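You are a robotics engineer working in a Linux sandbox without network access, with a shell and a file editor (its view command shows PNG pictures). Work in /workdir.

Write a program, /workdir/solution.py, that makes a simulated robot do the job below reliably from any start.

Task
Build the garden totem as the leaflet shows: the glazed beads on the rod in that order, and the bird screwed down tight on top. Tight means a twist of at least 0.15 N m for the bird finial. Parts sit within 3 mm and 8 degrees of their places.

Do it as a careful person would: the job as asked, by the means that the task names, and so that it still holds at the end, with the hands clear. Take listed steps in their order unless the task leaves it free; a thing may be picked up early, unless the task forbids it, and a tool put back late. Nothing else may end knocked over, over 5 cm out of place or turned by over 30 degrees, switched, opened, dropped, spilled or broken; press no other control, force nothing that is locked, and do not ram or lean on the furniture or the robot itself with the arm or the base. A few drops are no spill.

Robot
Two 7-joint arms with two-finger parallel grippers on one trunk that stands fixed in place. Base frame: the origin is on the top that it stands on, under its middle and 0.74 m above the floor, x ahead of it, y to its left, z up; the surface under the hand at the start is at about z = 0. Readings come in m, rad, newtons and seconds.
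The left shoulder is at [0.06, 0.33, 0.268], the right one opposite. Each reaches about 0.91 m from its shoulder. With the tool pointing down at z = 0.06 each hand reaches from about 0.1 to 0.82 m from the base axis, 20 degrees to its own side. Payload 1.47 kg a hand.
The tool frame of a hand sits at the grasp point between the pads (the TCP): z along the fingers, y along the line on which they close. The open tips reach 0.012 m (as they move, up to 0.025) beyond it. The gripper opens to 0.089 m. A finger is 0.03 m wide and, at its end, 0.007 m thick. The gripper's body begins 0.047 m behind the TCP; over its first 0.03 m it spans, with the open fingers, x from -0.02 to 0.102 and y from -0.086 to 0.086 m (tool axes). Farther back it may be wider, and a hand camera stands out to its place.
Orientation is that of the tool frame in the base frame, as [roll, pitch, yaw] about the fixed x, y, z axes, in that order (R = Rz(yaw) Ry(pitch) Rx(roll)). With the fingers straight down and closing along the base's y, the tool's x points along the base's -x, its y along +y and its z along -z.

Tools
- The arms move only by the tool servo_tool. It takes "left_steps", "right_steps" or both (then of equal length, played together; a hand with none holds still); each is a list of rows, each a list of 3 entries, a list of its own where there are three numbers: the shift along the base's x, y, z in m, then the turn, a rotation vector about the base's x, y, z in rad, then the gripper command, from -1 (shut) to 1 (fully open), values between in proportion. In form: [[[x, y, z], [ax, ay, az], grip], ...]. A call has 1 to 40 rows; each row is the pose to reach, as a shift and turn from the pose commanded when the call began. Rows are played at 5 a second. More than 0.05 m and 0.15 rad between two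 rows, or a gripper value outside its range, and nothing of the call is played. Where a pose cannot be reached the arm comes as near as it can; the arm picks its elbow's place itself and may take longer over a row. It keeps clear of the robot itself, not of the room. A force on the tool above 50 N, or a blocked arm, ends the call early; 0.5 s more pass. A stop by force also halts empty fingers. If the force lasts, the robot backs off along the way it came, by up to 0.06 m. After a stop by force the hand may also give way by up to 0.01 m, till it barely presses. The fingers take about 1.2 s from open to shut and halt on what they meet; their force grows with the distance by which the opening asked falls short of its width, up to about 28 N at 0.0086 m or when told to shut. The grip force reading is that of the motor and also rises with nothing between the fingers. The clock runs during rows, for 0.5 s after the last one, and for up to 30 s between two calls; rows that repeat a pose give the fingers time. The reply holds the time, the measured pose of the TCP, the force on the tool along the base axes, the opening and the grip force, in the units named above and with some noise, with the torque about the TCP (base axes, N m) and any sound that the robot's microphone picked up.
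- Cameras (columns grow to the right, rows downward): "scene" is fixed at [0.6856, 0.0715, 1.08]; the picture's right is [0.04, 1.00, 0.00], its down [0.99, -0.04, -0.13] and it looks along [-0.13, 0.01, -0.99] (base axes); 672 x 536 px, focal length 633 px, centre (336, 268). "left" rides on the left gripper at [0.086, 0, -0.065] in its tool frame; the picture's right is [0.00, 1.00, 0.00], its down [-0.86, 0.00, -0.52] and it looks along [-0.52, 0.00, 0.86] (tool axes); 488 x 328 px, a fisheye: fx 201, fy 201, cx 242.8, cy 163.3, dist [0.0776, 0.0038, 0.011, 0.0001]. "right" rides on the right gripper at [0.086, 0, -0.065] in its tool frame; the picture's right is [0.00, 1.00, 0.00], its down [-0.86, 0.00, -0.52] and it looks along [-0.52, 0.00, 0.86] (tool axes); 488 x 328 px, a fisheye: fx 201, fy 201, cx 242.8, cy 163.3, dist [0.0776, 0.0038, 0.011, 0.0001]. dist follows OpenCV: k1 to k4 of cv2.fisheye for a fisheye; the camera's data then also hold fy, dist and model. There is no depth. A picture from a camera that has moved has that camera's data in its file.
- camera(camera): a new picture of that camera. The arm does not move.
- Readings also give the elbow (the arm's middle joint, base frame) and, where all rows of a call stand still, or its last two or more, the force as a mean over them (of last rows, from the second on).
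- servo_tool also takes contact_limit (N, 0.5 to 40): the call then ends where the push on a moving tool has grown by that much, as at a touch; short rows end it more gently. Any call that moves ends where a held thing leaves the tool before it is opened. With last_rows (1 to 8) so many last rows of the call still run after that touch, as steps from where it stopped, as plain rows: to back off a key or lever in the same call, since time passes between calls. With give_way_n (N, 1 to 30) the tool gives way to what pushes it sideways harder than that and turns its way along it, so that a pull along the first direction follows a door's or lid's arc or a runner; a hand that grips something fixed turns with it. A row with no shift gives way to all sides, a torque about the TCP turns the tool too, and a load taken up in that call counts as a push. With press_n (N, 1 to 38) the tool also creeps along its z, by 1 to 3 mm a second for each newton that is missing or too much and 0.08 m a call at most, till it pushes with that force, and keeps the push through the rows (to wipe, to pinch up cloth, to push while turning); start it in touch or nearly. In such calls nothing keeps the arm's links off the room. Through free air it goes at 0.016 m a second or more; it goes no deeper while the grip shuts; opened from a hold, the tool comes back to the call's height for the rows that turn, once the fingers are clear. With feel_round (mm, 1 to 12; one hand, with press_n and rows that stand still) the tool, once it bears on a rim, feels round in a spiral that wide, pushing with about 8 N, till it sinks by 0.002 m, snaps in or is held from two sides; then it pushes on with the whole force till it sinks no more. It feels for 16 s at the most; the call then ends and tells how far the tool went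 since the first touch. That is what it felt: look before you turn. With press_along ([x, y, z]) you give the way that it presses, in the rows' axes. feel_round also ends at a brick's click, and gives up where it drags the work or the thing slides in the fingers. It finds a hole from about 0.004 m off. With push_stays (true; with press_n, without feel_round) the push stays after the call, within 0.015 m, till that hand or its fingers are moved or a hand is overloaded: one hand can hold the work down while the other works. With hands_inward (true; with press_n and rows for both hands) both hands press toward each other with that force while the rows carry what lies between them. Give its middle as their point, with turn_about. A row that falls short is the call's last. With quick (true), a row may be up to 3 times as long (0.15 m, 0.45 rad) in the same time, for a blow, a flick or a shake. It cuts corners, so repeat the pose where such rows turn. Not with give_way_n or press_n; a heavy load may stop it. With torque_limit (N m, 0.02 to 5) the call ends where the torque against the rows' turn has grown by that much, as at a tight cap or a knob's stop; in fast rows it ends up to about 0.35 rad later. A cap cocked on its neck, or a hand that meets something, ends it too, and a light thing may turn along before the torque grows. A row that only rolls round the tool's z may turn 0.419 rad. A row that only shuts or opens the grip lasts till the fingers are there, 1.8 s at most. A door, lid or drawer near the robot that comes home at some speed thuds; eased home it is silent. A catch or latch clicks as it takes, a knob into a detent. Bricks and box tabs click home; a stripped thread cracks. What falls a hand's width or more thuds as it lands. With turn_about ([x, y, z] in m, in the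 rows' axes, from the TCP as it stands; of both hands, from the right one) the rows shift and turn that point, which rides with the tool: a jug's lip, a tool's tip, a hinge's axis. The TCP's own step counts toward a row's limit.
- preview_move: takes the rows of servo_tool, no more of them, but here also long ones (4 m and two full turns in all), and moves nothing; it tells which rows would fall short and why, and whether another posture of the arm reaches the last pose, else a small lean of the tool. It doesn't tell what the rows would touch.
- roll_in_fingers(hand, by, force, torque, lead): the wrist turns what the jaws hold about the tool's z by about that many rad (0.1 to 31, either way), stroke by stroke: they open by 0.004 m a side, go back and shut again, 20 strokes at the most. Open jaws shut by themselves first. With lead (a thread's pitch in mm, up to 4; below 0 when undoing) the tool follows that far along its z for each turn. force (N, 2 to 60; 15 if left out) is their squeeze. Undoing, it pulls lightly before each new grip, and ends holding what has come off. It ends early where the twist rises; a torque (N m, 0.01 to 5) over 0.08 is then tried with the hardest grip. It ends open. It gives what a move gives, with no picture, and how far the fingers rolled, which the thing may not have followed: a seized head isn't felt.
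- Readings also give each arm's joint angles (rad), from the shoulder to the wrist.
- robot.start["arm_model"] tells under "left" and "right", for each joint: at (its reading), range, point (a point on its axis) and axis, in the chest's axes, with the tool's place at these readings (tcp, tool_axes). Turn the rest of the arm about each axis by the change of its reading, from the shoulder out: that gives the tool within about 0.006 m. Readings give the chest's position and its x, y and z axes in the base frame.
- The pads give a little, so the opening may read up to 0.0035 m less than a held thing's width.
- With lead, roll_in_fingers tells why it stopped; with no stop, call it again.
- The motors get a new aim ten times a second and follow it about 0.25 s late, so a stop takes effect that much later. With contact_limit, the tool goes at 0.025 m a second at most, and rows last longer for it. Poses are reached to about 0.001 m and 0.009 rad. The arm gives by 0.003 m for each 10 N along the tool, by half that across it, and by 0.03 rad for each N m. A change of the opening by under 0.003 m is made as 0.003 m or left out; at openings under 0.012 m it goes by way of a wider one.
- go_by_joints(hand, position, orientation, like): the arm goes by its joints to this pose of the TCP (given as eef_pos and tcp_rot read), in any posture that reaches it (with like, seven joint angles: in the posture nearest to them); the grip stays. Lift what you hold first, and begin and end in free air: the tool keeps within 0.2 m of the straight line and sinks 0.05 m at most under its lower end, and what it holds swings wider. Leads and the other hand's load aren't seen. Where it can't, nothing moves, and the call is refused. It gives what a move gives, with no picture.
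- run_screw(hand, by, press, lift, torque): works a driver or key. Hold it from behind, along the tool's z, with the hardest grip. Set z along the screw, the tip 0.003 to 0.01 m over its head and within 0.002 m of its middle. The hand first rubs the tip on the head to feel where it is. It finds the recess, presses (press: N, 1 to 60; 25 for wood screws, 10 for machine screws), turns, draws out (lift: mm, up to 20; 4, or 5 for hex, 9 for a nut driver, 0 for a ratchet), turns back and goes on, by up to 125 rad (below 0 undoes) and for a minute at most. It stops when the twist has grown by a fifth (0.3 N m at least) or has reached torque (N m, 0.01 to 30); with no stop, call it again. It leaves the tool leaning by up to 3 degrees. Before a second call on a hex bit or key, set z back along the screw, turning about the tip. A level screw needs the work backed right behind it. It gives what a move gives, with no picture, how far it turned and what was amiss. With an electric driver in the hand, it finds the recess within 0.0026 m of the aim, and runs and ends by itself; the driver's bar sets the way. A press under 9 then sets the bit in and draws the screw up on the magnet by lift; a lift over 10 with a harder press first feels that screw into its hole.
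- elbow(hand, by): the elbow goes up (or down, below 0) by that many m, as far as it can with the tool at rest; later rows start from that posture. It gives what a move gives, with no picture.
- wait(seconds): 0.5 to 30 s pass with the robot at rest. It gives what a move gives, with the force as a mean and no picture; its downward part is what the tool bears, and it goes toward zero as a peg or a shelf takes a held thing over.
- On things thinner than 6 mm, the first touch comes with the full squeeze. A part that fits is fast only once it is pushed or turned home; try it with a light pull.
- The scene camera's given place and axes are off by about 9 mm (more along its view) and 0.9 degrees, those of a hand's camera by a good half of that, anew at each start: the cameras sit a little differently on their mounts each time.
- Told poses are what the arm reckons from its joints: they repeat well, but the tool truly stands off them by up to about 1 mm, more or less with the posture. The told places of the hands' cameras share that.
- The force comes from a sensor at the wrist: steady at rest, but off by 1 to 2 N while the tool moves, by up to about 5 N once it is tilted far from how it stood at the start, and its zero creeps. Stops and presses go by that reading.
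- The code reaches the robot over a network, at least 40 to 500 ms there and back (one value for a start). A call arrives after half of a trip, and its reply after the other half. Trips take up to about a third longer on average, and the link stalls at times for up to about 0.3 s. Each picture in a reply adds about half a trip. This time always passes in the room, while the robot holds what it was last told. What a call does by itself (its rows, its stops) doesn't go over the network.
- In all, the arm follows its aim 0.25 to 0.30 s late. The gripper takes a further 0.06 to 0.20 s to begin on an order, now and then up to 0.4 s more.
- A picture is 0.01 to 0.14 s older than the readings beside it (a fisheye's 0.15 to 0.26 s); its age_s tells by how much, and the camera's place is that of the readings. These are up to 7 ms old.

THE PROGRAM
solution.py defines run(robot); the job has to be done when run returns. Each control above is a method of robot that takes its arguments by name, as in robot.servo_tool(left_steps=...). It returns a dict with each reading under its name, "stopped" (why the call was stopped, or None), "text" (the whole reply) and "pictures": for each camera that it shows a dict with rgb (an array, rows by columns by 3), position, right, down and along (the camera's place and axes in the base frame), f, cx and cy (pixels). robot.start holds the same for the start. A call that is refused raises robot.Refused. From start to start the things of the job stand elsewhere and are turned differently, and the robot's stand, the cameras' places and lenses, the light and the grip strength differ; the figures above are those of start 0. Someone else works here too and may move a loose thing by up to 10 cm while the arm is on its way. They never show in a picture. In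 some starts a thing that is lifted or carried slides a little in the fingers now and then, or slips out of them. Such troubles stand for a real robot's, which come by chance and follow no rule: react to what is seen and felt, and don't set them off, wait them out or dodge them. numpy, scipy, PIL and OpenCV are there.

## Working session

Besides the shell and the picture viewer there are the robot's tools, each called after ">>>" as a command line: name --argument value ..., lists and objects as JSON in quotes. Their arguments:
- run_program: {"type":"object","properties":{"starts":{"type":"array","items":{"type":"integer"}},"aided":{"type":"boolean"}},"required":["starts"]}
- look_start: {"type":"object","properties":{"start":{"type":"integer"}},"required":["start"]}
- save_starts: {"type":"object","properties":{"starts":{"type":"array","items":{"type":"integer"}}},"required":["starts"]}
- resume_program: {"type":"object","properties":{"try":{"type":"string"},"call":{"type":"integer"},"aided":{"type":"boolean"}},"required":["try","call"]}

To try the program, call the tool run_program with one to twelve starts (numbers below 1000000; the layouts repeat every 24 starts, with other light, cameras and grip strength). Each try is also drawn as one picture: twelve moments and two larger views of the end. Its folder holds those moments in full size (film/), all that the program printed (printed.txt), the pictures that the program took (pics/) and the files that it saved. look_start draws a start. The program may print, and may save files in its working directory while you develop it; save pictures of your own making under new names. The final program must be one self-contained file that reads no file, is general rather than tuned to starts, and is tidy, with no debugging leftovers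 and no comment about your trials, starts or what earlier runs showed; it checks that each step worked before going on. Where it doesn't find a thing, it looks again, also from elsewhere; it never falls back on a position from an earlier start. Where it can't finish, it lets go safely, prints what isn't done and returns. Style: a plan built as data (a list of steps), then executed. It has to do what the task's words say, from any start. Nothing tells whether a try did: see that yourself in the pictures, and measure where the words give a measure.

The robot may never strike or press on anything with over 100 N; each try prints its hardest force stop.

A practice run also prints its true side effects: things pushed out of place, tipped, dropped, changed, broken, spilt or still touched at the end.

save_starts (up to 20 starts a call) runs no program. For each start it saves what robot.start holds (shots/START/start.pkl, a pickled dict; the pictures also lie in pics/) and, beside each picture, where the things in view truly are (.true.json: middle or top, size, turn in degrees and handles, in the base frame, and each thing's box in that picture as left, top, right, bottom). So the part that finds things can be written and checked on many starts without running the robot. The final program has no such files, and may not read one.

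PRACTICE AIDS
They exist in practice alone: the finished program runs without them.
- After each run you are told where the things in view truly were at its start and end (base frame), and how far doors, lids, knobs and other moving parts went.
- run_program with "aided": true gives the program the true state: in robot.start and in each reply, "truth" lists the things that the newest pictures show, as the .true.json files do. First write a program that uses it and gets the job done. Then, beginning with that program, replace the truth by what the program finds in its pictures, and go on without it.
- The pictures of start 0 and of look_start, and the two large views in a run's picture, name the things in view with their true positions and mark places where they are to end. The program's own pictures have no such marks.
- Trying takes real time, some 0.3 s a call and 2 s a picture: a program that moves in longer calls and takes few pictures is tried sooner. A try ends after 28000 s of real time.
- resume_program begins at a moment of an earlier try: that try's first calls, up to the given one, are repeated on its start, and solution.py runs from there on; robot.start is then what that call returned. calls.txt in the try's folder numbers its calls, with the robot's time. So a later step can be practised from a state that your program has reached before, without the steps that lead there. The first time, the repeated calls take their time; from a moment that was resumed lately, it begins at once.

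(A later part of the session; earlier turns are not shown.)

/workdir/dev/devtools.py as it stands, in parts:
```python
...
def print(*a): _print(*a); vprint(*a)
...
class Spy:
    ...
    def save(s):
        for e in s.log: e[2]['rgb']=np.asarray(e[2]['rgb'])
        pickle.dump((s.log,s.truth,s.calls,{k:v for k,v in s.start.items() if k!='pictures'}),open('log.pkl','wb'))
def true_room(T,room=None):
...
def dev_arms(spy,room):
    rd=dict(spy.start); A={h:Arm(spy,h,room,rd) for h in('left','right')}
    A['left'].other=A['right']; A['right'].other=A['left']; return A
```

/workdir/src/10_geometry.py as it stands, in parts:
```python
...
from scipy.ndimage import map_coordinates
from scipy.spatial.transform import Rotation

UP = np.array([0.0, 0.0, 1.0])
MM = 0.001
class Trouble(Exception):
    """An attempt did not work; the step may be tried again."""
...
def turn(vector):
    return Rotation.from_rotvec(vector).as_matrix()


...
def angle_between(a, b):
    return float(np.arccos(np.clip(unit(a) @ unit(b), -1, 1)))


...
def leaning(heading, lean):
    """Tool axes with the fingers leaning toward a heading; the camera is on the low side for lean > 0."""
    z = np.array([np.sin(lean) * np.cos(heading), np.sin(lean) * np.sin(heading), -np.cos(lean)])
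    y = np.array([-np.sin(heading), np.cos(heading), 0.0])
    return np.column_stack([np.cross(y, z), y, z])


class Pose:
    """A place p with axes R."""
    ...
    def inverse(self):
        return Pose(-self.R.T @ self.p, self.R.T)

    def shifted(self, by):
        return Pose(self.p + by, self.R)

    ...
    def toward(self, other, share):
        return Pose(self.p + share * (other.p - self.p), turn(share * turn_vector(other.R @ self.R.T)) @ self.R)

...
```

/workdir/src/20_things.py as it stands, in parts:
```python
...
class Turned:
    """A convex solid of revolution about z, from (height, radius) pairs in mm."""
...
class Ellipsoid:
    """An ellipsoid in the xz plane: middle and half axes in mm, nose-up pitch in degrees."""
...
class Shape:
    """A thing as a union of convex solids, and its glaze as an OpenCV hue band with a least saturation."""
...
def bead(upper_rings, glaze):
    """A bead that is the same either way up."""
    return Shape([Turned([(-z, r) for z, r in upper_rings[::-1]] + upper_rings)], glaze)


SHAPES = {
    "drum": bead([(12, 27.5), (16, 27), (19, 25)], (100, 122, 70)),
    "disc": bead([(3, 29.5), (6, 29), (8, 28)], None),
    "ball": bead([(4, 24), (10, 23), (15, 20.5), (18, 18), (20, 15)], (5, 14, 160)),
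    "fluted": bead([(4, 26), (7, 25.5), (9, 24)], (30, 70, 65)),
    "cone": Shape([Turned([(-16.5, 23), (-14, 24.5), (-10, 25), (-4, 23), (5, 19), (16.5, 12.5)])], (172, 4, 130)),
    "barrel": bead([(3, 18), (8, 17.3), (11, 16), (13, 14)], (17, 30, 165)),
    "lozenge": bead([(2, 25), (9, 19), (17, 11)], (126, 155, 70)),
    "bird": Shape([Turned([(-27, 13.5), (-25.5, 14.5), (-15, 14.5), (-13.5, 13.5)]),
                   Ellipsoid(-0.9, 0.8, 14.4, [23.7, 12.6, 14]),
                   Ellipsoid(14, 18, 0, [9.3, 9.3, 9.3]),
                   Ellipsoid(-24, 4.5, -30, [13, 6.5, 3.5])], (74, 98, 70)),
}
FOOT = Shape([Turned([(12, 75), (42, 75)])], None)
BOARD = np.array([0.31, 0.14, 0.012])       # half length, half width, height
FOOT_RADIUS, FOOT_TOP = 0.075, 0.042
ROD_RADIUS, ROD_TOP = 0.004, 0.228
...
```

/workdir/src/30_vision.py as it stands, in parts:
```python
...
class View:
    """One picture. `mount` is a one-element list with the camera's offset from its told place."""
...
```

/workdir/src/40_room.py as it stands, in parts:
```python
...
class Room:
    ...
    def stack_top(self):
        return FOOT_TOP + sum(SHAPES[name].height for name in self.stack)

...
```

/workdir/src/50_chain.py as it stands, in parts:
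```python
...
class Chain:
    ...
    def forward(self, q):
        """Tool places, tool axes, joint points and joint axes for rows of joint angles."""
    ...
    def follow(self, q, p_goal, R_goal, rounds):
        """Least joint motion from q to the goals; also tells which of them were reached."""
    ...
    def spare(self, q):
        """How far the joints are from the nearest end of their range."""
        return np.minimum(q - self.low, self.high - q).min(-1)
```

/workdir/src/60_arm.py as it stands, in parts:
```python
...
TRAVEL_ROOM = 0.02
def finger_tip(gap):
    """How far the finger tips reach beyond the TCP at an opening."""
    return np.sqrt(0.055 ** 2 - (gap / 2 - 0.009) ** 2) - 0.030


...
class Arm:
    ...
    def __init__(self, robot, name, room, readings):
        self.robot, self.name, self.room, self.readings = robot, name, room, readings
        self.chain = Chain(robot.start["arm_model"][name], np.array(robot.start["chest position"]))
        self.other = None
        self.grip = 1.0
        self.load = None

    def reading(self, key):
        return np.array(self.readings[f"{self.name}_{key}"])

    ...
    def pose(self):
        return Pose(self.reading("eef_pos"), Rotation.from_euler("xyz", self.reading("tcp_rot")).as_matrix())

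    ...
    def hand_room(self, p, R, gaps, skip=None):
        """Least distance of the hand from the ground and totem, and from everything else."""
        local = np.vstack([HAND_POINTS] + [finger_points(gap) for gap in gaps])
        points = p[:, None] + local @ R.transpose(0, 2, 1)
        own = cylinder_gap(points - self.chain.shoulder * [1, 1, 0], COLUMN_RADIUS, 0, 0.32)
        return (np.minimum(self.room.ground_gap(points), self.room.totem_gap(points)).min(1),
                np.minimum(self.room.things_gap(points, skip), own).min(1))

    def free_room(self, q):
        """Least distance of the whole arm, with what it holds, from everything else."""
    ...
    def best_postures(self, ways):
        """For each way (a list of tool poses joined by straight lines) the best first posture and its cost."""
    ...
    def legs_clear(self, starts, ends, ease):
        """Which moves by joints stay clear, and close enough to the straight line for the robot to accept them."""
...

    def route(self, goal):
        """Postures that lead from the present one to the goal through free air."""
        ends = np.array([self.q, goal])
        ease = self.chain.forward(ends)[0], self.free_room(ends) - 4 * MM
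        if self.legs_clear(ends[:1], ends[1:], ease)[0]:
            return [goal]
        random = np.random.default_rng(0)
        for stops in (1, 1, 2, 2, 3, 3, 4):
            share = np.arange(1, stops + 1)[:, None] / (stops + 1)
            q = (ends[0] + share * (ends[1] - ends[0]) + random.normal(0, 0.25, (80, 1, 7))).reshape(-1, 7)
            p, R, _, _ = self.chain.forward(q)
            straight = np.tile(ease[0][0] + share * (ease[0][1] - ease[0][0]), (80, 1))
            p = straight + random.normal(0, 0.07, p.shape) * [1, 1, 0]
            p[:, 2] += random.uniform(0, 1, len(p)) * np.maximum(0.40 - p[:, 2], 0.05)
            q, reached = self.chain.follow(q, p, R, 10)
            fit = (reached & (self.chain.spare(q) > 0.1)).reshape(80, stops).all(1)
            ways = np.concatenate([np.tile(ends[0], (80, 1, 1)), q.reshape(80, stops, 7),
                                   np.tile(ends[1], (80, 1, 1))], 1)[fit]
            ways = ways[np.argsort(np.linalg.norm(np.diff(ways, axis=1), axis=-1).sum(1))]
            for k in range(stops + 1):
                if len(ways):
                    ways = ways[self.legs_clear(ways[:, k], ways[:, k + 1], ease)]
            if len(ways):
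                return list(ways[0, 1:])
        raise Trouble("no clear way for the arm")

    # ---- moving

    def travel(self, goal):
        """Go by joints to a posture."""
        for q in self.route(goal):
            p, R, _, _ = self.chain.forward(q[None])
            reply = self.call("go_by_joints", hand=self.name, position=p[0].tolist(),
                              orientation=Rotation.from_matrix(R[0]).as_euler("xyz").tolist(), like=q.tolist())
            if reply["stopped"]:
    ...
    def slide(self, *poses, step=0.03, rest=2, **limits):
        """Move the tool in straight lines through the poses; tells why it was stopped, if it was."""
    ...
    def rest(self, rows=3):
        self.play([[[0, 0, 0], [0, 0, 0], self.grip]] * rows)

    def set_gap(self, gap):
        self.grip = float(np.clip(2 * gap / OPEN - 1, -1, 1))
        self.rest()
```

```bash
cd /workdir && cat dev/mk.sh dev/devtools.py dev/exp_calib.py dev/lib.py dev/bundle.py dev/logsheet.py; nproc; free -g
```

```text
#!/bin/bash
# mk.sh tail...: build solution.py from src plus dev tails
cd /workdir; cat src/*.py "$@" > solution.py; python3 -m py_compile solution.py


import pickle, time
TRUE_NAMES={'ribbed drum bead':'drum','disc bead':'disc','ball bead':'ball','fluted bead':'fluted','cone bead':'cone','barrel bead':'barrel','lozenge bead':'lozenge','bird finial':'bird','totem foot':'foot','totem ware board':'board','garden totem leaflet':'leaflet'}
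_LOG=open('log.txt','w'); _print=print
def vprint(*a): _print(*a,file=_LOG,flush=True)
def print(*a): _print(*a); vprint(*a)
np.set_printoptions(precision=4,suppress=True,linewidth=170)
class Spy:
    "wraps the robot, logs everything"
    def __init__(s,robot,verbose=True):
        s.r=robot; s.start=robot.start; s.Refused=robot.Refused; s.log=[]; s.truth={}; s.last=dict(robot.start); s.tag=''; s.n=0; s.verbose=verbose; s.calls=[]
        s.note(robot.start)
    def note(s,rep):
        for t in rep.get('truth') or []: s.truth[TRUE_NAMES.get(t['name'],t['name'])]=t
        s.last.update({k:v for k,v in rep.items() if k not in('pictures','truth','arm_model')})
        for c,p in rep.get('pictures',{}).items():
            s.log.append((s.tag,c,p,{k:v for k,v in s.last.items() if k not in('pictures','truth','arm_model')},dict(s.truth)))
            if s.verbose: vprint(f'   [{s.n}] pic {len(s.log)-1} {c} {s.tag}')
    def __getattr__(s,name):
        f=getattr(s.r,name)
        def g(**k):
            s.n+=1
            try: rep=f(**k)
            except s.r.Refused as e:
                print(f'   [{s.n}] {name} REFUSED {e}'); raise
            s.note(rep)
            h=k.get('hand') or ('left' if 'left_steps' in k else 'right' if 'right_steps' in k else None)
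            s.calls.append((s.n,name,k,{a:b for a,b in rep.items() if a not in('pictures','truth')}))
            if h and s.verbose and h+'_eef_pos' in rep:
                extra=[l for l in rep['text'].split('\n') if not l.startswith(('t:','left_','right_','chest','left joints','right joints'))]
                vprint(f"   [{s.n}] {name[:5]} {h[0]} t={rep['t']} p={rep[h+'_eef_pos']} F={rep[h+'_contact_force']} T={rep[h+'_ft_torque']} gap={rep[h+'_finger_gap']} g={rep[h+'_grip_force']}",
                      np.round(rep[h+'_joint angles'],2) if name=='go_by_joints' else '', ('dq=%.2f'%np.abs(np.array(rep[h+'_joint angles'])-k['like']).max()) if 'like' in k else '', ' | '.join(extra))
            return rep
        return g
    def save(s):
        for e in s.log: e[2]['rgb']=np.asarray(e[2]['rgb'])
        pickle.dump((s.log,s.truth,s.calls,{k:v for k,v in s.start.items() if k!='pictures'}),open('log.pkl','wb'))
def true_room(T,room=None):
    room=room or Room()
    Z=lambda d:turn([0,0,np.radians(d)])
    room.board=Pose(T['board']['centre'][:2]+[0],Z(T['board']['yaw']))
    room.foot=Pose(T['foot']['centre'][:2]+[0])
    room.leaflet=Pose(T['leaflet']['centre'][:2]+[0],Z(T['leaflet']['yaw']+180))
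    for n in SHAPES:
        if n in T: room.loose[n]=Pose(T[n]['centre'])
    return room
def dev_arms(spy,room):
    rd=dict(spy.start); A={h:Arm(spy,h,room,rd) for h in('left','right')}
    A['left'].other=A['right']; A['right'].other=A['left']; return A
CAM=np.array([0.086,0,-0.065]); ALONG=np.array([-0.517,0,0.856])
def look(A,target,heading,lean,dist):
    R=leaning(heading,lean); pose=Pose(np.array(target)-R@(CAM+ALONG*dist),R)
    c,q=A.best_postures([[pose]])
    if not np.isfinite(c[0]) or A.free_room(q)[0]<0.015: return False
    try: A.travel(q[0])
    except Trouble as e: print('trouble',e); return False
    A.rest(3); A.robot.camera(camera=A.name); return True
def run(robot):
    spy=Spy(robot)
    try:
        T=spy.truth; room=true_room(T); arms=dev_arms(spy,room)
        rng=np.random.default_rng(1)
        for h,s in(('left',1),('right',-1)):
            c,q=arms[h].best_postures([[Pose([0.33,s*0.5,0.33],leaning(s*1.0,0))]]); arms[h].travel(q[0])
        for h,s in(('left',1),('right',-1)):
            A=arms[h]; home=A.q
            names=[n for n in room.loose if room.loose[n].p[1]*s>room.foot.p[1]*s]+['foot']
            for n in names:
                spy.tag=n; got=0
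                h0=rng.uniform(0,6.28)
                for k in range(10):
                    if n=='foot': ok=look(A,room.foot.p+[0,0,rng.uniform(0.13,0.2)],h0+k*1.3,rng.uniform(-0.3,0.6),rng.uniform(0.16,0.22))
                    else: ok=look(A,room.loose[n].p+rng.normal(0,0.012,3),h0+k*1.3,rng.uniform(-0.7,0.45),rng.uniform(0.14,0.17))
                    got+=ok
                    if got==4: break
            A.travel(home)
    finally: spy.save()
import glob,pickle,json,os,sys,time
sys.path.insert(0,'/workdir/dev')
exec(''.join(open(f).read() for f in sorted(glob.glob('/workdir/src/*.py'))))
from logsheet import sheet
np.set_printoptions(precision=2,suppress=True,linewidth=170)
TRUE_NAMES={'ribbed drum bead':'drum','disc bead':'disc','ball bead':'ball','fluted bead':'fluted','cone bead':'cone','barrel bead':'barrel','lozenge bead':'lozenge','bird finial':'bird','totem foot':'foot','totem ware board':'board','garden totem leaflet':'leaflet'}
def draw(view,shape,pose,edges=None,size=300,r=None):
    rays,_,_=outline(view,shape,pose,1.5); px=view.pixels_of_rays(rays); c=(px.min(0)+px.max(0))/2
    r=r or max(np.ptp(px,axis=0).max()*0.65,20); k=size/(2*r)
    M=np.array([[k,0,size/2-k*c[0]],[0,k,size/2-k*c[1]]])
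    im=cv2.warpAffine(view.rgb[:,:,::-1],M,(size,size),flags=cv2.INTER_CUBIC)
    for p in (px-c)*k+size/2: cv2.circle(im,tuple(np.round(p).astype(int).tolist()),0,(255,255,255),1)
    return im
exec(open('/workdir/dev/lib.py').read())
import scipy.sparse as sp
runs=sys.argv[1:]
mounts={}; items=[]
for run in runs:
    log=pickle.load(open(f'runs/{run}/log.pkl','rb'))[0]
    groups={}
    for tag,c,p,r,T in log:
        if tag and c!='scene':
            m=mounts.setdefault((run,c),[Pose([0,0,0])]); v=View(p,m)
            for n in list(SHAPES)+['foot']:
                P=np.array(T[n]['centre']) if n!='foot' else np.array(T[n]['centre'][:2]+[0.03])
                d=np.linalg.norm(P-v.told.p)
                if d<(0.26 if n!='foot' else 0.4) and v.shows(v.pixels(P),25) and v.pixels(P)[1]<215 and (n==tag or n!='foot'):
                    groups.setdefault((c,n,tuple(T[n]['centre'])),[T[n],[]])[1].append(v)
    for (c,n,_),(t,vs) in groups.items():
        if len(vs)<2: continue
        sh=SHAPES.get(n,FOOT); P=np.array(t['centre'])
        if n=='foot': hyp=[Pose(P*[1,1,0])]
        elif n=='bird': hyp=[Pose(P,turn([0,0,np.radians(t['yaw'])])@turn([s*np.pi/2,0,0])) for s in(1,-1)]
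        elif t['tilt']==0: hyp=[Pose(P)]
        else: hyp=[Pose(P,turn([0,0,a])@turn([np.radians(t['tilt']),0,0])) for a in np.arange(8)*np.pi/4]
        tl=0 if t['tilt']==0 else 0.2
        f=max((Fit(sh,h,vs,[.01,.01,.01,tl,tl,tl*(n=='bird')],(10,6,4)) for h in hyp),key=lambda f:f.quality)
        items.append(dict(key=(run,c),n=n,t=t,vs=vs,pose=f.pose,flat=t['tilt']==0))
print(len(items),'items')
par={n:SHAPES[n].solids[0].r[len(SHAPES[n].solids[0].r)//2*(n!='cone'):]*1e3 for n in SHAPES if n!='bird'}
zs={n:SHAPES[n].solids[0].z[len(SHAPES[n].solids[0].r)//2*(n!='cone'):]*1e3 for n in par}
par['bird']=np.array([14.5,-13.5,-0.9,0.8,14.4,23.7,12.6,14,14,18,9.3,-24,4.5,-30,13,6.5,3.5]); par['foot']=np.array([75.,42,74.5])
def mk(n,p):
    if n=='foot': return Shape([Turned([(12,p[0]),(p[1]-2,p[0]),(p[1],p[2])])],None)
    g=SHAPES[n].glaze
    if n=='bird': return Shape([Turned([(-27,p[0]-1),(-25.5,p[0]),(p[1]-1.5,p[0]),(p[1],p[0]-1)]),Ellipsoid(*p[2:5],p[5:8]),Ellipsoid(p[8],p[9],0,[p[10]]*3),Ellipsoid(*p[11:14],p[14:17])],g)
    r=list(zip(zs[n],p)); return Shape([Turned(r)],g) if n=='cone' else bead(r,g)
par0={n:p.copy() for n,p in par.items()}
for it,search in enumerate([6,5,4,3,2.5,2.5,2.5,2.5]):
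    shp={n:mk(n,p) for n,p in par.items()}; dsh={n:[mk(n,p+0.05*e) for e in np.eye(len(p))] for n,p in par.items()}
    idx={}; N=0; prior=[]; cur=[]
    def add(k,s,c):
        global N; idx[k]=N; N+=len(s); prior.extend(s); cur.extend(c)
    for k,m in mounts.items(): add(k,[4e-3]*3+[.008]*3,np.r_[m[0].p,turn_vector(m[0].R)])
    for n in par: add(n,[1.0]*len(par[n]) if n!='bird' else [2.]*17,par[n]-par0[n])
    for i,I in enumerate(items):
        zt=I['t']['centre'][2] if I['n']!='foot' else 0
        add(i,[.02,.02,.0004]+[1e-5]*3 if I['flat'] else [.02]*3+[.5,.5,.5 if I['n']=='bird' else 1e-5],[0,0,(I['pose'].p[2]-zt)*I['flat'],0,0,0])
    H=np.diag(1/np.array(prior)**2); g=H@np.array(cur); allr=[]
    for i,I in enumerate(items):
        n=I['n']; sh=shp[n]; I['r']=[]
        for v in I['vs']:
            e=Edges(v,sh,I['pose'],search); m=v.mount[0]; r=e.misses(sh,I['pose'],m)
            if len(r)<10: continue
            E6=np.eye(6)*1e-5
            J=[(e.misses(sh,I['pose'],nudged(m,d))-r)/1e-5 for d in E6]+[(e.misses(sh,nudged(I['pose'],d),m)-r)/1e-5 for d in E6]+[(e.misses(s2,I['pose'],m)-r)/0.05 for s2 in dsh[n]]
            J=np.array(J); cols=np.r_[idx[I['key']]+np.arange(6),idx[i]+np.arange(6),idx[n]+np.arange(len(par[n]))]
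            W=J/(1+(r/(search/5))**2)*0.5; H[np.ix_(cols,cols)]+=W@J.T; g[cols]+=W@r; allr.append(r); I['r'].append((round(np.median(r),2),round(np.median(np.abs(r)),2),round(len(r)/e.expected,1)))
    d=-np.linalg.solve(H,g)
    for k,m in mounts.items(): m[0]=nudged(m[0],d[idx[k]:idx[k]+6])
    for i,I in enumerate(items): I['pose']=nudged(I['pose'],d[idx[i]:idx[i]+6])
    if it>=2:
        for n in par: par[n]=par[n]+d[idx[n]:idx[n]+len(par[n])]
    print(it,np.median(np.abs(np.concatenate(allr))))
for k,m in mounts.items(): print(k,m[0].p*1e3,np.degrees(turn_vector(m[0].R)))
for n in par: print(n,zs.get(n,''),par[n])
ims=[]
for I in items:
    P=np.array(I['t']['centre'])*[1,1,I['n']!='foot']
    print(I['key'][0][-7:],I['key'][1][0],I['n'].ljust(8),(I['pose'].p-P)*1e3,'tilt',I['t']['tilt'],round(np.degrees(I['pose'].tilt),1),len(I['r']),np.mean(I['r'],0) if I['r'] else '')
    ims.append(draw(I['vs'][0],shp[I['n']],I['pose'],size=220))
sheet(ims[:48],8,'view/log.png')
pickle.dump({k:(m[0].p,m[0].R) for k,m in mounts.items()},open('dev/mounts.pkl','wb'))
import pickle,sys,cv2,numpy as np
def sheet(ims,cols,out):
    h=max(i.shape[0] for i in ims); w=max(i.shape[1] for i in ims)
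    ims=[cv2.copyMakeBorder(i,0,h-i.shape[0],0,w-i.shape[1],cv2.BORDER_CONSTANT) for i in ims]
    while len(ims)%cols: ims.append(np.zeros_like(ims[0]))
    cv2.imwrite(out,np.vstack([np.hstack(ims[i:i+cols]) for i in range(0,len(ims),cols)]))
if __name__=='__main__':
    log=pickle.load(open(sys.argv[1]+'/log.pkl','rb'))[0]
    idx=eval(sys.argv[2]); k=float(sys.argv[3]); cols=int(sys.argv[4])
    ims=[]
    for i in idx:
        im=cv2.resize(log[i][2]['rgb'][:,:,::-1],None,fx=k,fy=k,interpolation=cv2.INTER_CUBIC)
        cv2.putText(im,f'{i} {log[i][0]}',(5,20),0,0.6,(0,255,255),2); ims.append(im)
    sheet(ims,cols,'view/log.png')
2
               total        used        free      shared  buff/cache   available
Mem:               3           0           3           0           0           3
Swap:              0           0           0
```

View /workdir/start0/pics/000_scene.png

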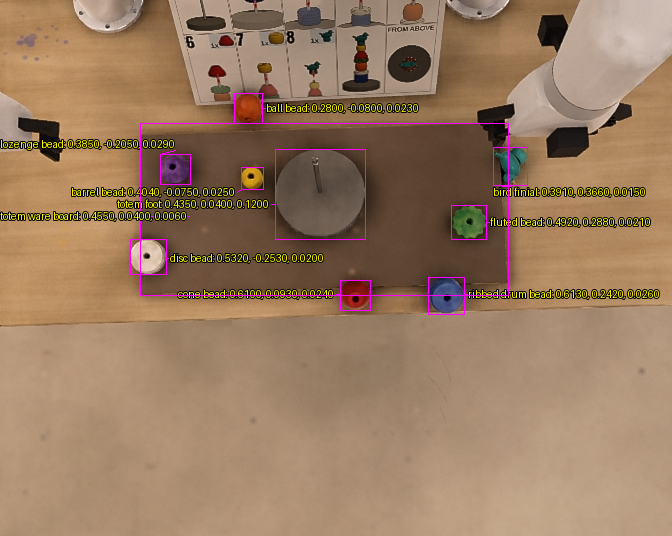

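```bash
cd /workdir && ls shots/1 shots/1/* view pics | head -50; python3 -c "
import json,glob
f=sorted(glob.glob('shots/1/**/*.true.json',recursive=True)); print(f)
print(json.dumps(json.load(open([x for x in f if 'scene' in x][0])))[:3500])"; head -30 runs/005_start1/log.txt; python3 dev/logsheet.py runs/005_start1 "range(3,23)" 0.7 5
```

```text
shots/1/start.pkl

pics:

shots/1:
pics
start.pkl

shots/1/pics:
000_left.json
000_left.png
000_left.true.json
000_right.json
000_right.png
000_right.true.json
000_scene.json
000_scene.png
000_scene.true.json

view:
leaf.png
log.png
sheet0.png
sheet1.png
sheet2.png
sheet3.png
['shots/1/pics/000_left.true.json', 'shots/1/pics/000_right.true.json', 'shots/1/pics/000_scene.true.json']
{"time_s": 0.0, "things": [{"name": "ribbed drum bead", "centre": [0.413, 0.119, 0.031], "size": [0.056, 0.054, 0.038], "yaw": 1.0, "tilt": 0, "foot_top_z": [0.012, 0.05], "box": [431, 287, 463, 322]}, {"name": "disc bead", "centre": [0.473, -0.263, 0.02], "size": [0.06, 0.057, 0.016], "yaw": -179.0, "tilt": 0, "foot_top_z": [0.012, 0.028], "box": [289, 182, 317, 206]}, {"name": "ball bead", "centre": [0.572, -0.274, 0.032], "size": [0.049, 0.047, 0.04], "yaw": 88.0, "tilt": 0, "foot_top_z": [0.012, 0.052], "box": [246, 194, 270, 220]}, {"name": "fluted bead", "centre": [0.516, 0.31, 0.017], "size": [0.055, 0.053, 0.018], "yaw": -151.0, "tilt": 23, "foot_top_z": [-0.005, 0.04], "box": [455, 400, 490, 436]}, {"name": "cone bead", "centre": [0.517, 0.174, 0.029], "size": [0.051, 0.049, 0.033], "yaw": -89.0, "tilt": 0, "foot_top_z": [0.012, 0.045], "box": [406, 345, 435, 373]}, {"name": "barrel bead", "centre": [0.501, 0.104, 0.025], "size": [0.037, 0.035, 0.026], "yaw": -41.0, "tilt": 0, "foot_top_z": [0.012, 0.038], "box": [393, 313, 413, 335]}, {"name":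 "bird finial", "centre": [0.407, 0.252, 0.026], "size": [0.067, 0.029, 0.054], "yaw": -137.0, "tilt": 96, "foot_top_z": [0.001, 0.05], "box": [481, 341, 516, 377]}, {"name": "lozenge bead", "centre": [0.385, -0.255, 0.029], "size": [0.051, 0.049, 0.034], "yaw": 90.0, "tilt": 0, "foot_top_z": [0.012, 0.046], "box": [329, 165, 353, 186]}, {"name": "totem foot", "centre": [0.435, -0.01, 0.12], "size": [0.15, 0.15, 0.216], "yaw": 90.0, "tilt": 0, "foot_top_z": [0.012, 0.228], "box": [354, 191, 434, 302]}, {"name": "totem ware board", "centre": [0.455, -0.01, 0.006], "size": [0.62, 0.28, 0.012], "yaw": 90.0, "tilt": 0, "foot_top_z": [0.0, 0.012], "box": [238, 150, 554, 443]}, {"name": "garden totem leaflet", "centre": [0.174, -0.04, 0.133], "size": [0.42, 0.193, 0.265], "yaw": 86.0, "tilt": 0, "foot_top_z": [0.0, 0.265], "box": [389, 34, 583, 297]}]}head: cannot open 'runs/005_start1/log.txt' for reading: No such file or directory
```

View /workdir/view/log.png

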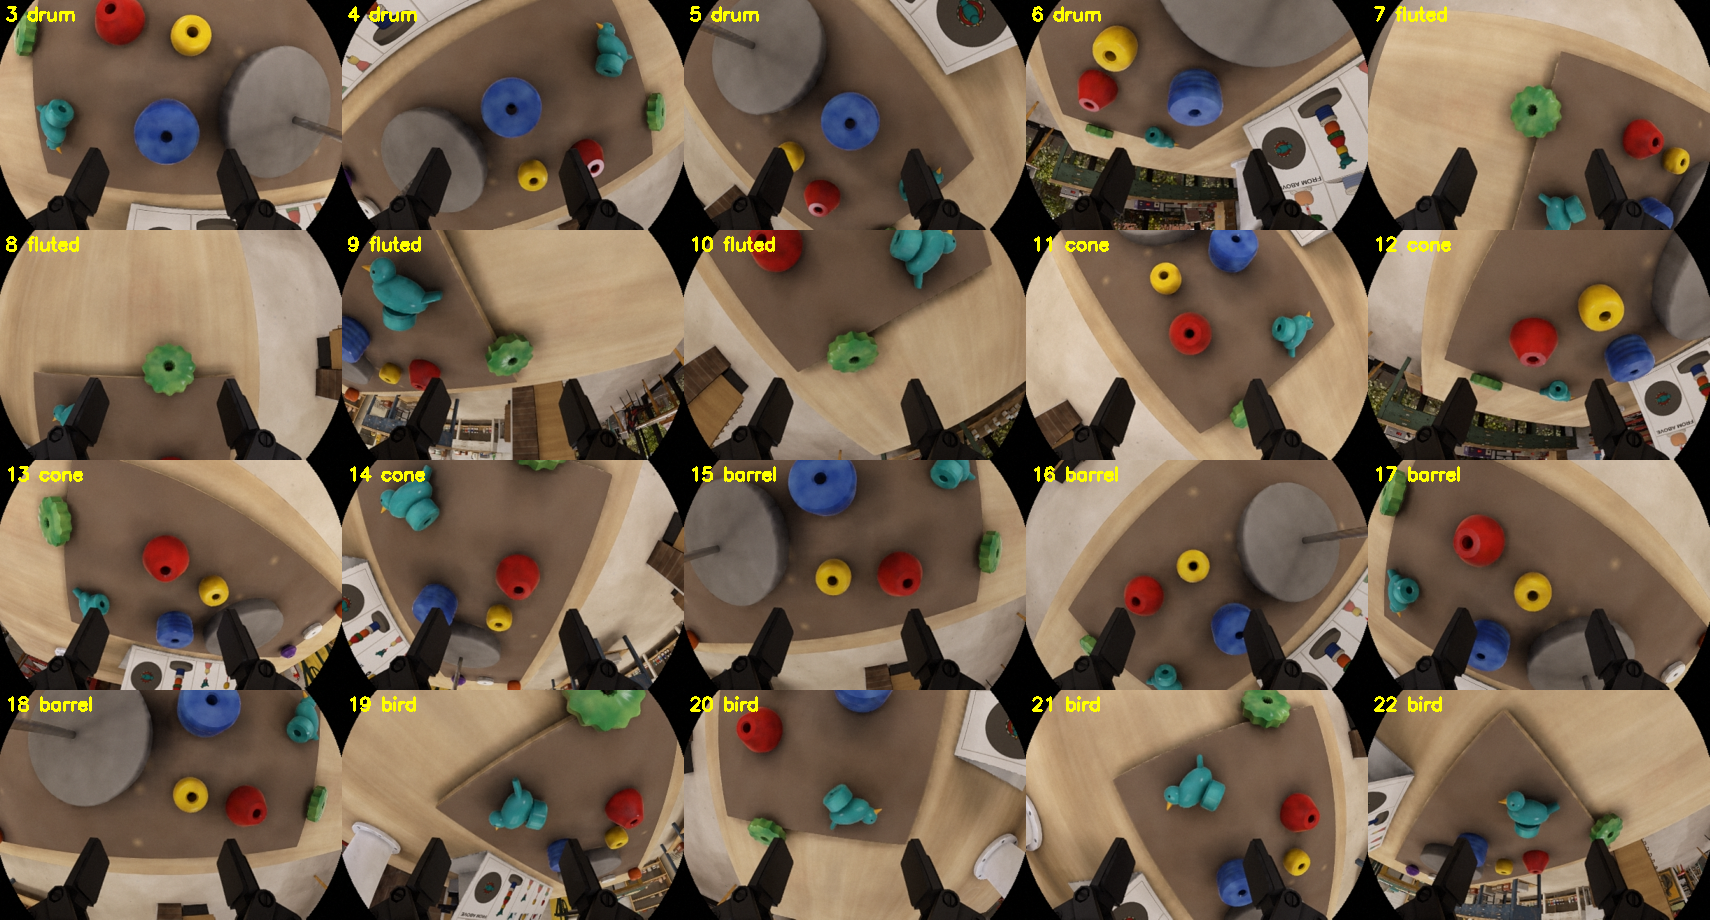

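```bash
cd /workdir && python3 - <<'EOF'
import re
s=open('src/20_things.py').read()
a=s.index('SHAPES = {'); b=s.index('BOARD = ')
s=s[:a]+'''SHAPES = {
    "drum": bead([(12, 27.8), (16, 26.6), (19, 24.4)], (100, 122, 70)),
    "disc": bead([(3, 29.1), (6, 28.4), (8, 26.3)], None),
    "ball": bead([(4, 23.6), (10, 22.6), (15, 20.6), (18, 18.3), (20, 15)], (5, 14, 160)),
    "fluted": bead([(4, 27.5), (7, 26.5), (9, 24.3)], (30, 70, 65)),
    "cone": Shape([Turned([(-16.5, 23.3), (-14, 24.8), (-10, 25), (-4, 23.2), (5, 18.7), (16.5, 12.1)])], (172, 4, 130)),
    "barrel": bead([(3, 17.7), (8, 17), (11, 15.7), (13, 13.5)], (17, 30, 165)),
    "lozenge": bead([(2, 25.3), (9, 20), (17, 11.6)], (126, 155, 70)),
    "bird": Shape([Turned([(-27, 13.6), (-25.5, 14.6), (-14.2, 14.6), (-12.7, 13.6)]),
                   Ellipsoid(-0.1, 1.2, 12.7, [23.7, 13, 13.9]),
                   Ellipsoid(15.7, 17.7, 0, [9.05, 9.05, 9.05]),
                   Ellipsoid(-24, 5, -29.2, [11.5, 6.6, 3.2])], (74, 98, 70)),
}
FOOT = Shape([Turned([(12, 73.9), (37, 73.9), (39, 72.7)])], None)
'''+s[b:]
s=s.replace("FOOT_RADIUS, FOOT_TOP = 0.075, 0.042","FOOT_RADIUS, FOOT_TOP = 0.075, 0.039")
open('src/20_things.py','w').write(s)

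s=open('src/60_arm.py').read()
a=s.index('    def route(self, goal):'); b=s.index('    # ---- moving')
s=s[:a]+'''    def stopovers(self, ends, count, random):
        """Free postures scattered about the way between two postures, mostly higher up."""
        share = np.clip(random.uniform(-0.25, 1.25, (count, 1)), 0, 1)
        scatter = random.uniform(0, 1, (count, 1))
        q = ends[0] + share * (ends[1] - ends[0]) + scatter * random.normal(0, 0.4, (count, 7))
        q = np.clip(q, self.chain.low + 0.15, self.chain.high - 0.15)
        first, last = self.chain.forward(ends)[0]
        p = first + share * (last - first) + scatter * random.normal(0, 0.12, (count, 3)) * [1, 1, 0]
        p[:, 2] += random.uniform(0, 1, count) * np.maximum(0.45 - p[:, 2], 0.08)
        q, reached = self.chain.follow(q, p, self.chain.forward(q)[1], 10)
        q = q[reached & (self.chain.spare(q) > 0.1)]
        return q[self.free_room(q) > 1.5 * TRAVEL_ROOM]

    def route(self, goal):
        """Postures that lead from the present one to the goal through free air."""
        ends = np.array([self.q, goal])
        ease = self.chain.forward(ends)[0], self.free_room(ends) - 4 * MM
        if self.legs_clear(ends[:1], ends[1:], ease)[0]:
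            return [goal]
        random = np.random.default_rng(self.random.integers(1 << 30))
        for count in (60, 200, 400):
            nodes = np.vstack([ends, self.stopovers(ends, count, random)])
            lengths = 1 + np.linalg.norm(nodes[:, None] - nodes, axis=-1) ** 1.3
            lengths[0, 1] = lengths[1, 0] = np.inf
            clear = np.zeros(lengths.shape, bool)
            for _ in range(count):
                way, before = [0], dijkstra(lengths, indices=1, return_predecessors=True)[1]
                while before[way[-1]] >= 0:
                    way.append(before[way[-1]])
                if way[-1] != 1:
                    break
                a, b = np.array(way[:-1]), np.array(way[1:])
                a, b = a[~clear[a, b]], b[~clear[a, b]]
                clear[a, b] = clear[b, a] = good = self.legs_clear(nodes[a], nodes[b], ease)
                if good.all():
                    return list(nodes[way[1:]])
                lengths[a[~good], b[~good]] = lengths[b[~good], a[~good]] = np.inf
        raise Trouble("no clear way for the arm")

'''+s[b:]
s=s.replace("        self.load = None\n","        self.load = None\n        self.random = np.random.default_rng(0)\n",1)
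s=s.replace("        random = np.random.default_rng(self.random.integers(1 << 30))\n","").replace("self.stopovers(ends, count, random)","self.stopovers(ends, count)").replace("def stopovers(self, ends, count, random):","def stopovers(self, ends, count):").replace('''mostly higher up."""
''','''mostly higher up."""
        random = self.random
''')
open('src/60_arm.py','w').write(s)
s=open('src/10_geometry.py').read()
s=s.replace("from scipy.spatial.transform","from scipy.sparse.csgraph import dijkstra\nfrom scipy.spatial.transform")
open('src/10_geometry.py','w').write(s)
EOF
cat > dev/exp_common.py <<'EOF'
CAM=np.array([0.086,0,-0.065]); ALONG=np.array([-0.517,0,0.856])
def look(A,target,heading,lean,dist):
    R=leaning(heading,lean); pose=Pose(np.array(target)-R@(CAM+ALONG*dist),R)
    c,q=A.best_postures([[pose]])
    if not np.isfinite(c[0]) or A.free_room(q)[0]<0.015: return None
    try: A.travel(q[0])
    except Trouble as e: print('trouble',e); return None
    A.rest(3); return snap(A)
def snap(A,tag=None):
    if tag: A.robot.tag=tag
    return View(A.robot.camera(camera=A.name)['pictures'][A.name],A.mount)
def setup(robot,key='005_start1'):
    spy=Spy(robot); T=spy.truth; room=true_room(T); arms=dev_arms(spy,room)
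    M=pickle.load(open('/workdir/dev/mounts.pkl','rb'))
    for h in arms: arms[h].mount=[Pose(*M[(key,h)])]
    return spy,T,room,arms
def park(A):
    s=1 if A.name=='left' else -1
    c,q=A.best_postures([[Pose([0.33,s*0.5,0.33],leaning(s*1.0,0))]]); A.travel(q[0])
def best(A,ways,extra=0):
    c,q=A.best_postures(ways); c=c+extra; k=int(np.argmin(c)); assert np.isfinite(c[k]),'no posture'
    return k,q[k]
def force(A): return A.reading('contact_force')
EOF
cat > dev/exp_thread.py <<'EOF'
def run(robot):
    spy,T,room,arms=setup(robot)
    try:
        for A in arms.values(): park(A)
        for name,h,margin in(('drum','left',.012),('disc','right',.0047)):
            A=arms[h]; sh=SHAPES[name]; P=room.loose[name]; lam=np.radians(33); w=2*sh.radius
            ways=[];ex=[];heads=np.arange(24)*np.pi/12
            contact=np.array([.015-margin,0,finger_tip(w)-margin])
            for hd in heads:
                R=leaning(hd,lam); g=Pose(P.p-R@contact,R); ways.append([g.shifted(-0.04*R[:,2]+0.03*UP),g.shifted(-0.015*R[:,2]+0.015*UP),g])
                a,b=A.hand_room(g.p[None],R[None],[w,w+.02],name); ex.append(0 if a[0]>.001 and b[0]>.003 else np.inf)
            k,q=best(A,ways,np.array(ex)); A.set_gap(w+.02); A.travel(q); A.rest(); v=snap(A,name+' pre')
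            print(A.slide(*ways[k][1:],step=.015)); snap(A,name+' at')
            A.grip=-1; A.rest(4); snap(A,name+' shut'); print('gap',A.gap)
            held=A.pose.inverse()@P
            A.slide(A.pose.shifted(0.06*UP),step=.02); A.load=name; v=snap(A,name+' up')
            f=Fit(sh,A.pose@held,[v],[.004,.004,.004,.1,.1,0],held=True); h2=A.pose.inverse()@f.pose
            print('in hand',held.p*1e3,h2.p*1e3,np.degrees(angle_between(held.axis,h2.axis)),f.quality)
            del room.loose[name]
            top=room.foot.p+UP*(ROD_TOP+sh.height/2); seat=room.foot.p+UP*(room.stack_top()+sh.height/2); ways=[];ex=[]
            for hd in heads:
                Z=turn([0,0,hd]); ways.append([Pose(top+.04*UP,Z)@held.inverse(),Pose(top,Z)@held.inverse(),Pose(seat,Z)@held.inverse()])
                g=ways[-1][-1]; a,b=A.hand_room(g.p[None],g.R[None],[w,w+.02],name); ex.append(0 if b[0]>.003 else np.inf)
            k,q=best(A,ways,np.array(ex)); A.travel(q); W=ways[k]
            A.slide(W[1].shifted(.006*UP),rest=3); snap(A,name+' over'); A.rest(3); print('F0',force(A))
            print(A.slide(W[1].shifted(-.015*UP),step=.002,contact_limit=4)); A.rest(3); print('F1',force(A),A.pose.p-W[1].p); snap(A,name+' in')
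            for sharee in(.33,.66,1.03):
                print(A.slide(W[1].toward(W[2],sharee),step=.01,contact_limit=5)); A.rest(3); print('F2',force(A),A.pose.p-W[2].p); snap(A,name+' down')
            A.set_gap(w+.016); A.load=None; room.stack.append(name)
            A.slide(A.pose.shifted(-.08*A.pose.axis),step=.02); snap(A,name+' left'); print(T[name]['centre'],T['foot']['centre'],T[name]['tilt'])
            park(A)
    finally: spy.save()
EOF
dev/mk.sh dev/devtools.py dev/exp_common.py dev/exp_thread.py
```

```text
(no output)
```

>>> run_program --starts '[1]' --aided true

```text
start 1: the program ran to its end; ended at 108 s after 64 calls; force stops 0; side effects: none; picture: runs/006_start1/film.png
truly, at the start (base frame, m): ribbed drum bead middle [0.413, 0.119, 0.031], turned 1.0 degrees; disc bead middle [0.473, -0.263, 0.02], turned -179.0 degrees; ball bead middle [0.572, -0.274, 0.032], turned 88.0 degrees; fluted bead middle [0.516, 0.31, 0.017], turned -151.0 degrees; cone bead middle [0.517, 0.174, 0.029], turned -89.0 degrees; barrel bead middle [0.501, 0.104, 0.025], turned -41.0 degrees; bird finial middle [0.407, 0.252, 0.026], turned -137.0 degrees; lozenge bead middle [0.385, -0.255, 0.029], turned 90.0 degrees; totem foot middle [0.435, -0.01, 0.12], turned 90.0 degrees; totem ware board middle [0.455, -0.01, 0.006], turned 90.0 degrees; garden totem leaflet middle [0.174, -0.04, 0.133], turned 86.0 degrees
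truly, at the end (base frame, m): ribbed drum bead middle [0.434, -0.01, 0.063], turned 31.0 degrees; disc bead middle [0.436, -0.01, 0.09], turned -164.0 degrees; ball bead middle [0.572, -0.274, 0.032], turned 88.0 degrees; fluted bead middle [0.516, 0.31, 0.017], turned -151.0 degrees; cone bead middle [0.517, 0.174, 0.029], turned -89.0 degrees; barrel bead middle [0.501, 0.104, 0.025], turned -41.0 degrees; bird finial middle [0.407, 0.252, 0.026], turned -137.0 degrees; lozenge bead middle [0.385, -0.255, 0.029], turned 90.0 degrees
None
gap 0.0536
in hand [2.9838 0.3342 9.9742] [ 2.45    0.5024 10.5802] 1.5434812183658058 0.6599540917245572
F0 [-1.2  0.  -0.2]
None
F1 [-1.4  0.3 -0.4] [-0.0004 -0.0001 -0.0154]
None
F2 [-1.2  0.  -0.3] [-0.0001 -0.0007  0.1266]
None
F2 [-1.3  0.  -0.3] [0.0002 0.0005 0.0646]
stopped in row 2 (left hand): the force on the tool changed by as much as was asked; the commanded pose now lies on the row's line, as far along as the tool got
F2 [-0.4  1.4  1.2] [0.0005 0.0004 0.0614]
[0.434, -0.01, 0.063] [0.435, -0.01, 0.12] 0
None
gap 0.0596
in hand [ 9.5962  0.1287 16.4179] [ 9.2655 -0.215  15.7835] 2.3923140718917373 0.7187454265995823
F0 [ 0.1  0.2 -0.3]
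None
F1 [ 0.2  0.1 -0.1] [-0.0005  0.0002 -0.0148]
None
F2 [ 0.1  0.1 -0.2] [-0.      0.0007  0.1013]
None
F2 [ 0.2  0.2 -0.3] [ 0.0003 -0.0009  0.0513]
stopped in row 4 (right hand): the force on the tool changed by as much as was asked; the commanded pose now lies on the row's line, as far along as the tool got
F2 [ 0.1  0.1 -0.2] [-0.0003 -0.0003  0.0278]
[0.436, -0.01, 0.09] [0.435, -0.01, 0.12] 0
```

```bash
cd /workdir && python3 dev/logsheet.py runs/006_start1 "range(3,23)" 0.7 5; tail -42 runs/006_start1/log.txt | cut -c1-250
```

```text
   [36] servo r t=64.1 p=[0.4731, -0.2847, 0.1034] F=[0.1, 0.1, 0.1] T=[-0.05, 0.04, 0.08] gap=0.078 g=0.1   
   [37] pic 13 right disc pre
   [38] servo r t=66.8 p=[0.4731, -0.2637, 0.0388] F=[0.0, 0.1, 0.2] T=[-0.07, 0.03, 0.08] gap=0.078 g=0.1   
None
   [39] pic 14 right disc at
   [40] servo r t=69.4 p=[0.4731, -0.2638, 0.039] F=[-0.2, -0.1, 0.3] T=[-0.03, 0.02, 0.08] gap=0.0596 g=27.2   
   [41] pic 15 right disc shut
gap 0.0596
   [42] servo r t=71.7 p=[0.4725, -0.2638, 0.0986] F=[0.1, 0.3, -0.7] T=[-0.06, 0.04, 0.07] gap=0.0596 g=26.8   
   [43] pic 16 right disc up
in hand [ 9.5962  0.1287 16.4179] [ 9.2655 -0.215  15.7835] 2.3923140718917373 0.7187454265995823
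   [44] go_by r t=74.0 p=[0.4402, -0.142, 0.2726] F=[0.3, 0.1, -0.3] T=[-0.08, 0.06, 0.11] gap=0.0596 g=27.1 [ 1.56 -0.69 -1.2   2.26  0.04  1.03  1.9 ] dq=0.07 
   [45] go_by r t=75.6 p=[0.4351, -0.0102, 0.2948] F=[-0.1, -0.4, -0.8] T=[0.01, 0.04, 0.08] gap=0.0596 g=26.5 [ 2.03 -0.56 -1.32  2.08 -0.03  0.96  2.  ] dq=0.08 
   [46] servo r t=77.5 p=[0.4359, -0.0119, 0.2605] F=[0.3, 0.2, -0.2] T=[-0.09, 0.05, 0.09] gap=0.0596 g=27.1   
   [47] pic 17 right disc over
   [48] servo r t=79.4 p=[0.4358, -0.0116, 0.2608] F=[0.1, 0.2, -0.3] T=[-0.09, 0.04, 0.08] gap=0.0596 g=27.2   
F0 [ 0.1  0.2 -0.3]
   [49] servo r t=82.9 p=[0.4347, -0.0105, 0.2401] F=[0.2, 0.2, -0.1] T=[-0.09, 0.05, 0.08] gap=0.0596 g=27.0   
None
   [50] servo r t=84.4 p=[0.4348, -0.0105, 0.2402] F=[0.2, 0.1, -0.1] T=[-0.09, 0.05, 0.08] gap=0.0596 g=26.4   
F1 [ 0.2  0.1 -0.1] [-0.0005  0.0002 -0.0148]
   [51] pic 18 right disc in
   [52] servo r t=87.5 p=[0.4353, -0.01, 0.2052] F=[0.1, 0.0, -0.3] T=[-0.06, 0.04, 0.08] gap=0.0596 g=26.9   
None
   [53] servo r t=88.9 p=[0.4353, -0.01, 0.2053] F=[0.1, 0.1, -0.2] T=[-0.09, 0.04, 0.08] gap=0.0596 g=27.6   
F2 [ 0.1  0.1 -0.2] [-0.      0.0007  0.1013]
   [54] pic 19 right disc down
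   [55] servo r t=92.6 p=[0.4355, -0.0116, 0.1552] F=[0.3, 0.2, -0.1] T=[-0.1, 0.06, 0.1] gap=0.0596 g=26.5   
None
   [56] servo r t=94.0 p=[0.4356, -0.0116, 0.1553] F=[0.2, 0.2, -0.3] T=[-0.07, 0.05, 0.09] gap=0.0596 g=27.0   
F2 [ 0.2  0.2 -0.3] [ 0.0003 -0.0009  0.0513]
   [57] pic 20 right disc down
   [58] servo r t=96.7 p=[0.4363, -0.0107, 0.1314] F=[0.2, 0.0, 0.2] T=[-0.06, 0.05, 0.1] gap=0.0596 g=27.0   stopped in row 4 (right hand): the force on the tool changed by as much as was asked; the commanded pose now lies on the row's line, as far 
stopped in row 4 (right hand): the force on the tool changed by as much as was asked; the commanded pose now lies on the row's line, as far along as the tool got
   [59] servo r t=98.1 p=[0.435, -0.011, 0.1318] F=[0.1, 0.1, -0.2] T=[-0.06, 0.04, 0.08] gap=0.0596 g=27.3   
F2 [ 0.1  0.1 -0.2] [-0.0003 -0.0003  0.0278]
   [60] pic 21 right disc down
   [61] servo r t=100.4 p=[0.4352, -0.0111, 0.1317] F=[0.3, 0.1, 0.4] T=[-0.06, 0.07, 0.09] gap=0.0744 g=0.0   
   [62] servo r t=102.5 p=[0.4459, -0.0527, 0.1994] F=[0.3, 0.2, 0.2] T=[-0.07, 0.06, 0.08] gap=0.0744 g=0.0   
   [63] pic 22 right disc left
[0.436, -0.01, 0.09] [0.435, -0.01, 0.12] 0
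   [64] go_by r t=108.2 p=[0.3301, -0.5001, 0.3298] F=[0.1, 0.1, -0.1] T=[0.0, 0.02, 0.01] gap=0.0744 g=0.1 [ 0.83 -1.05 -0.79  2.19 -0.68  1.78 -1.95] dq=0.01 
```

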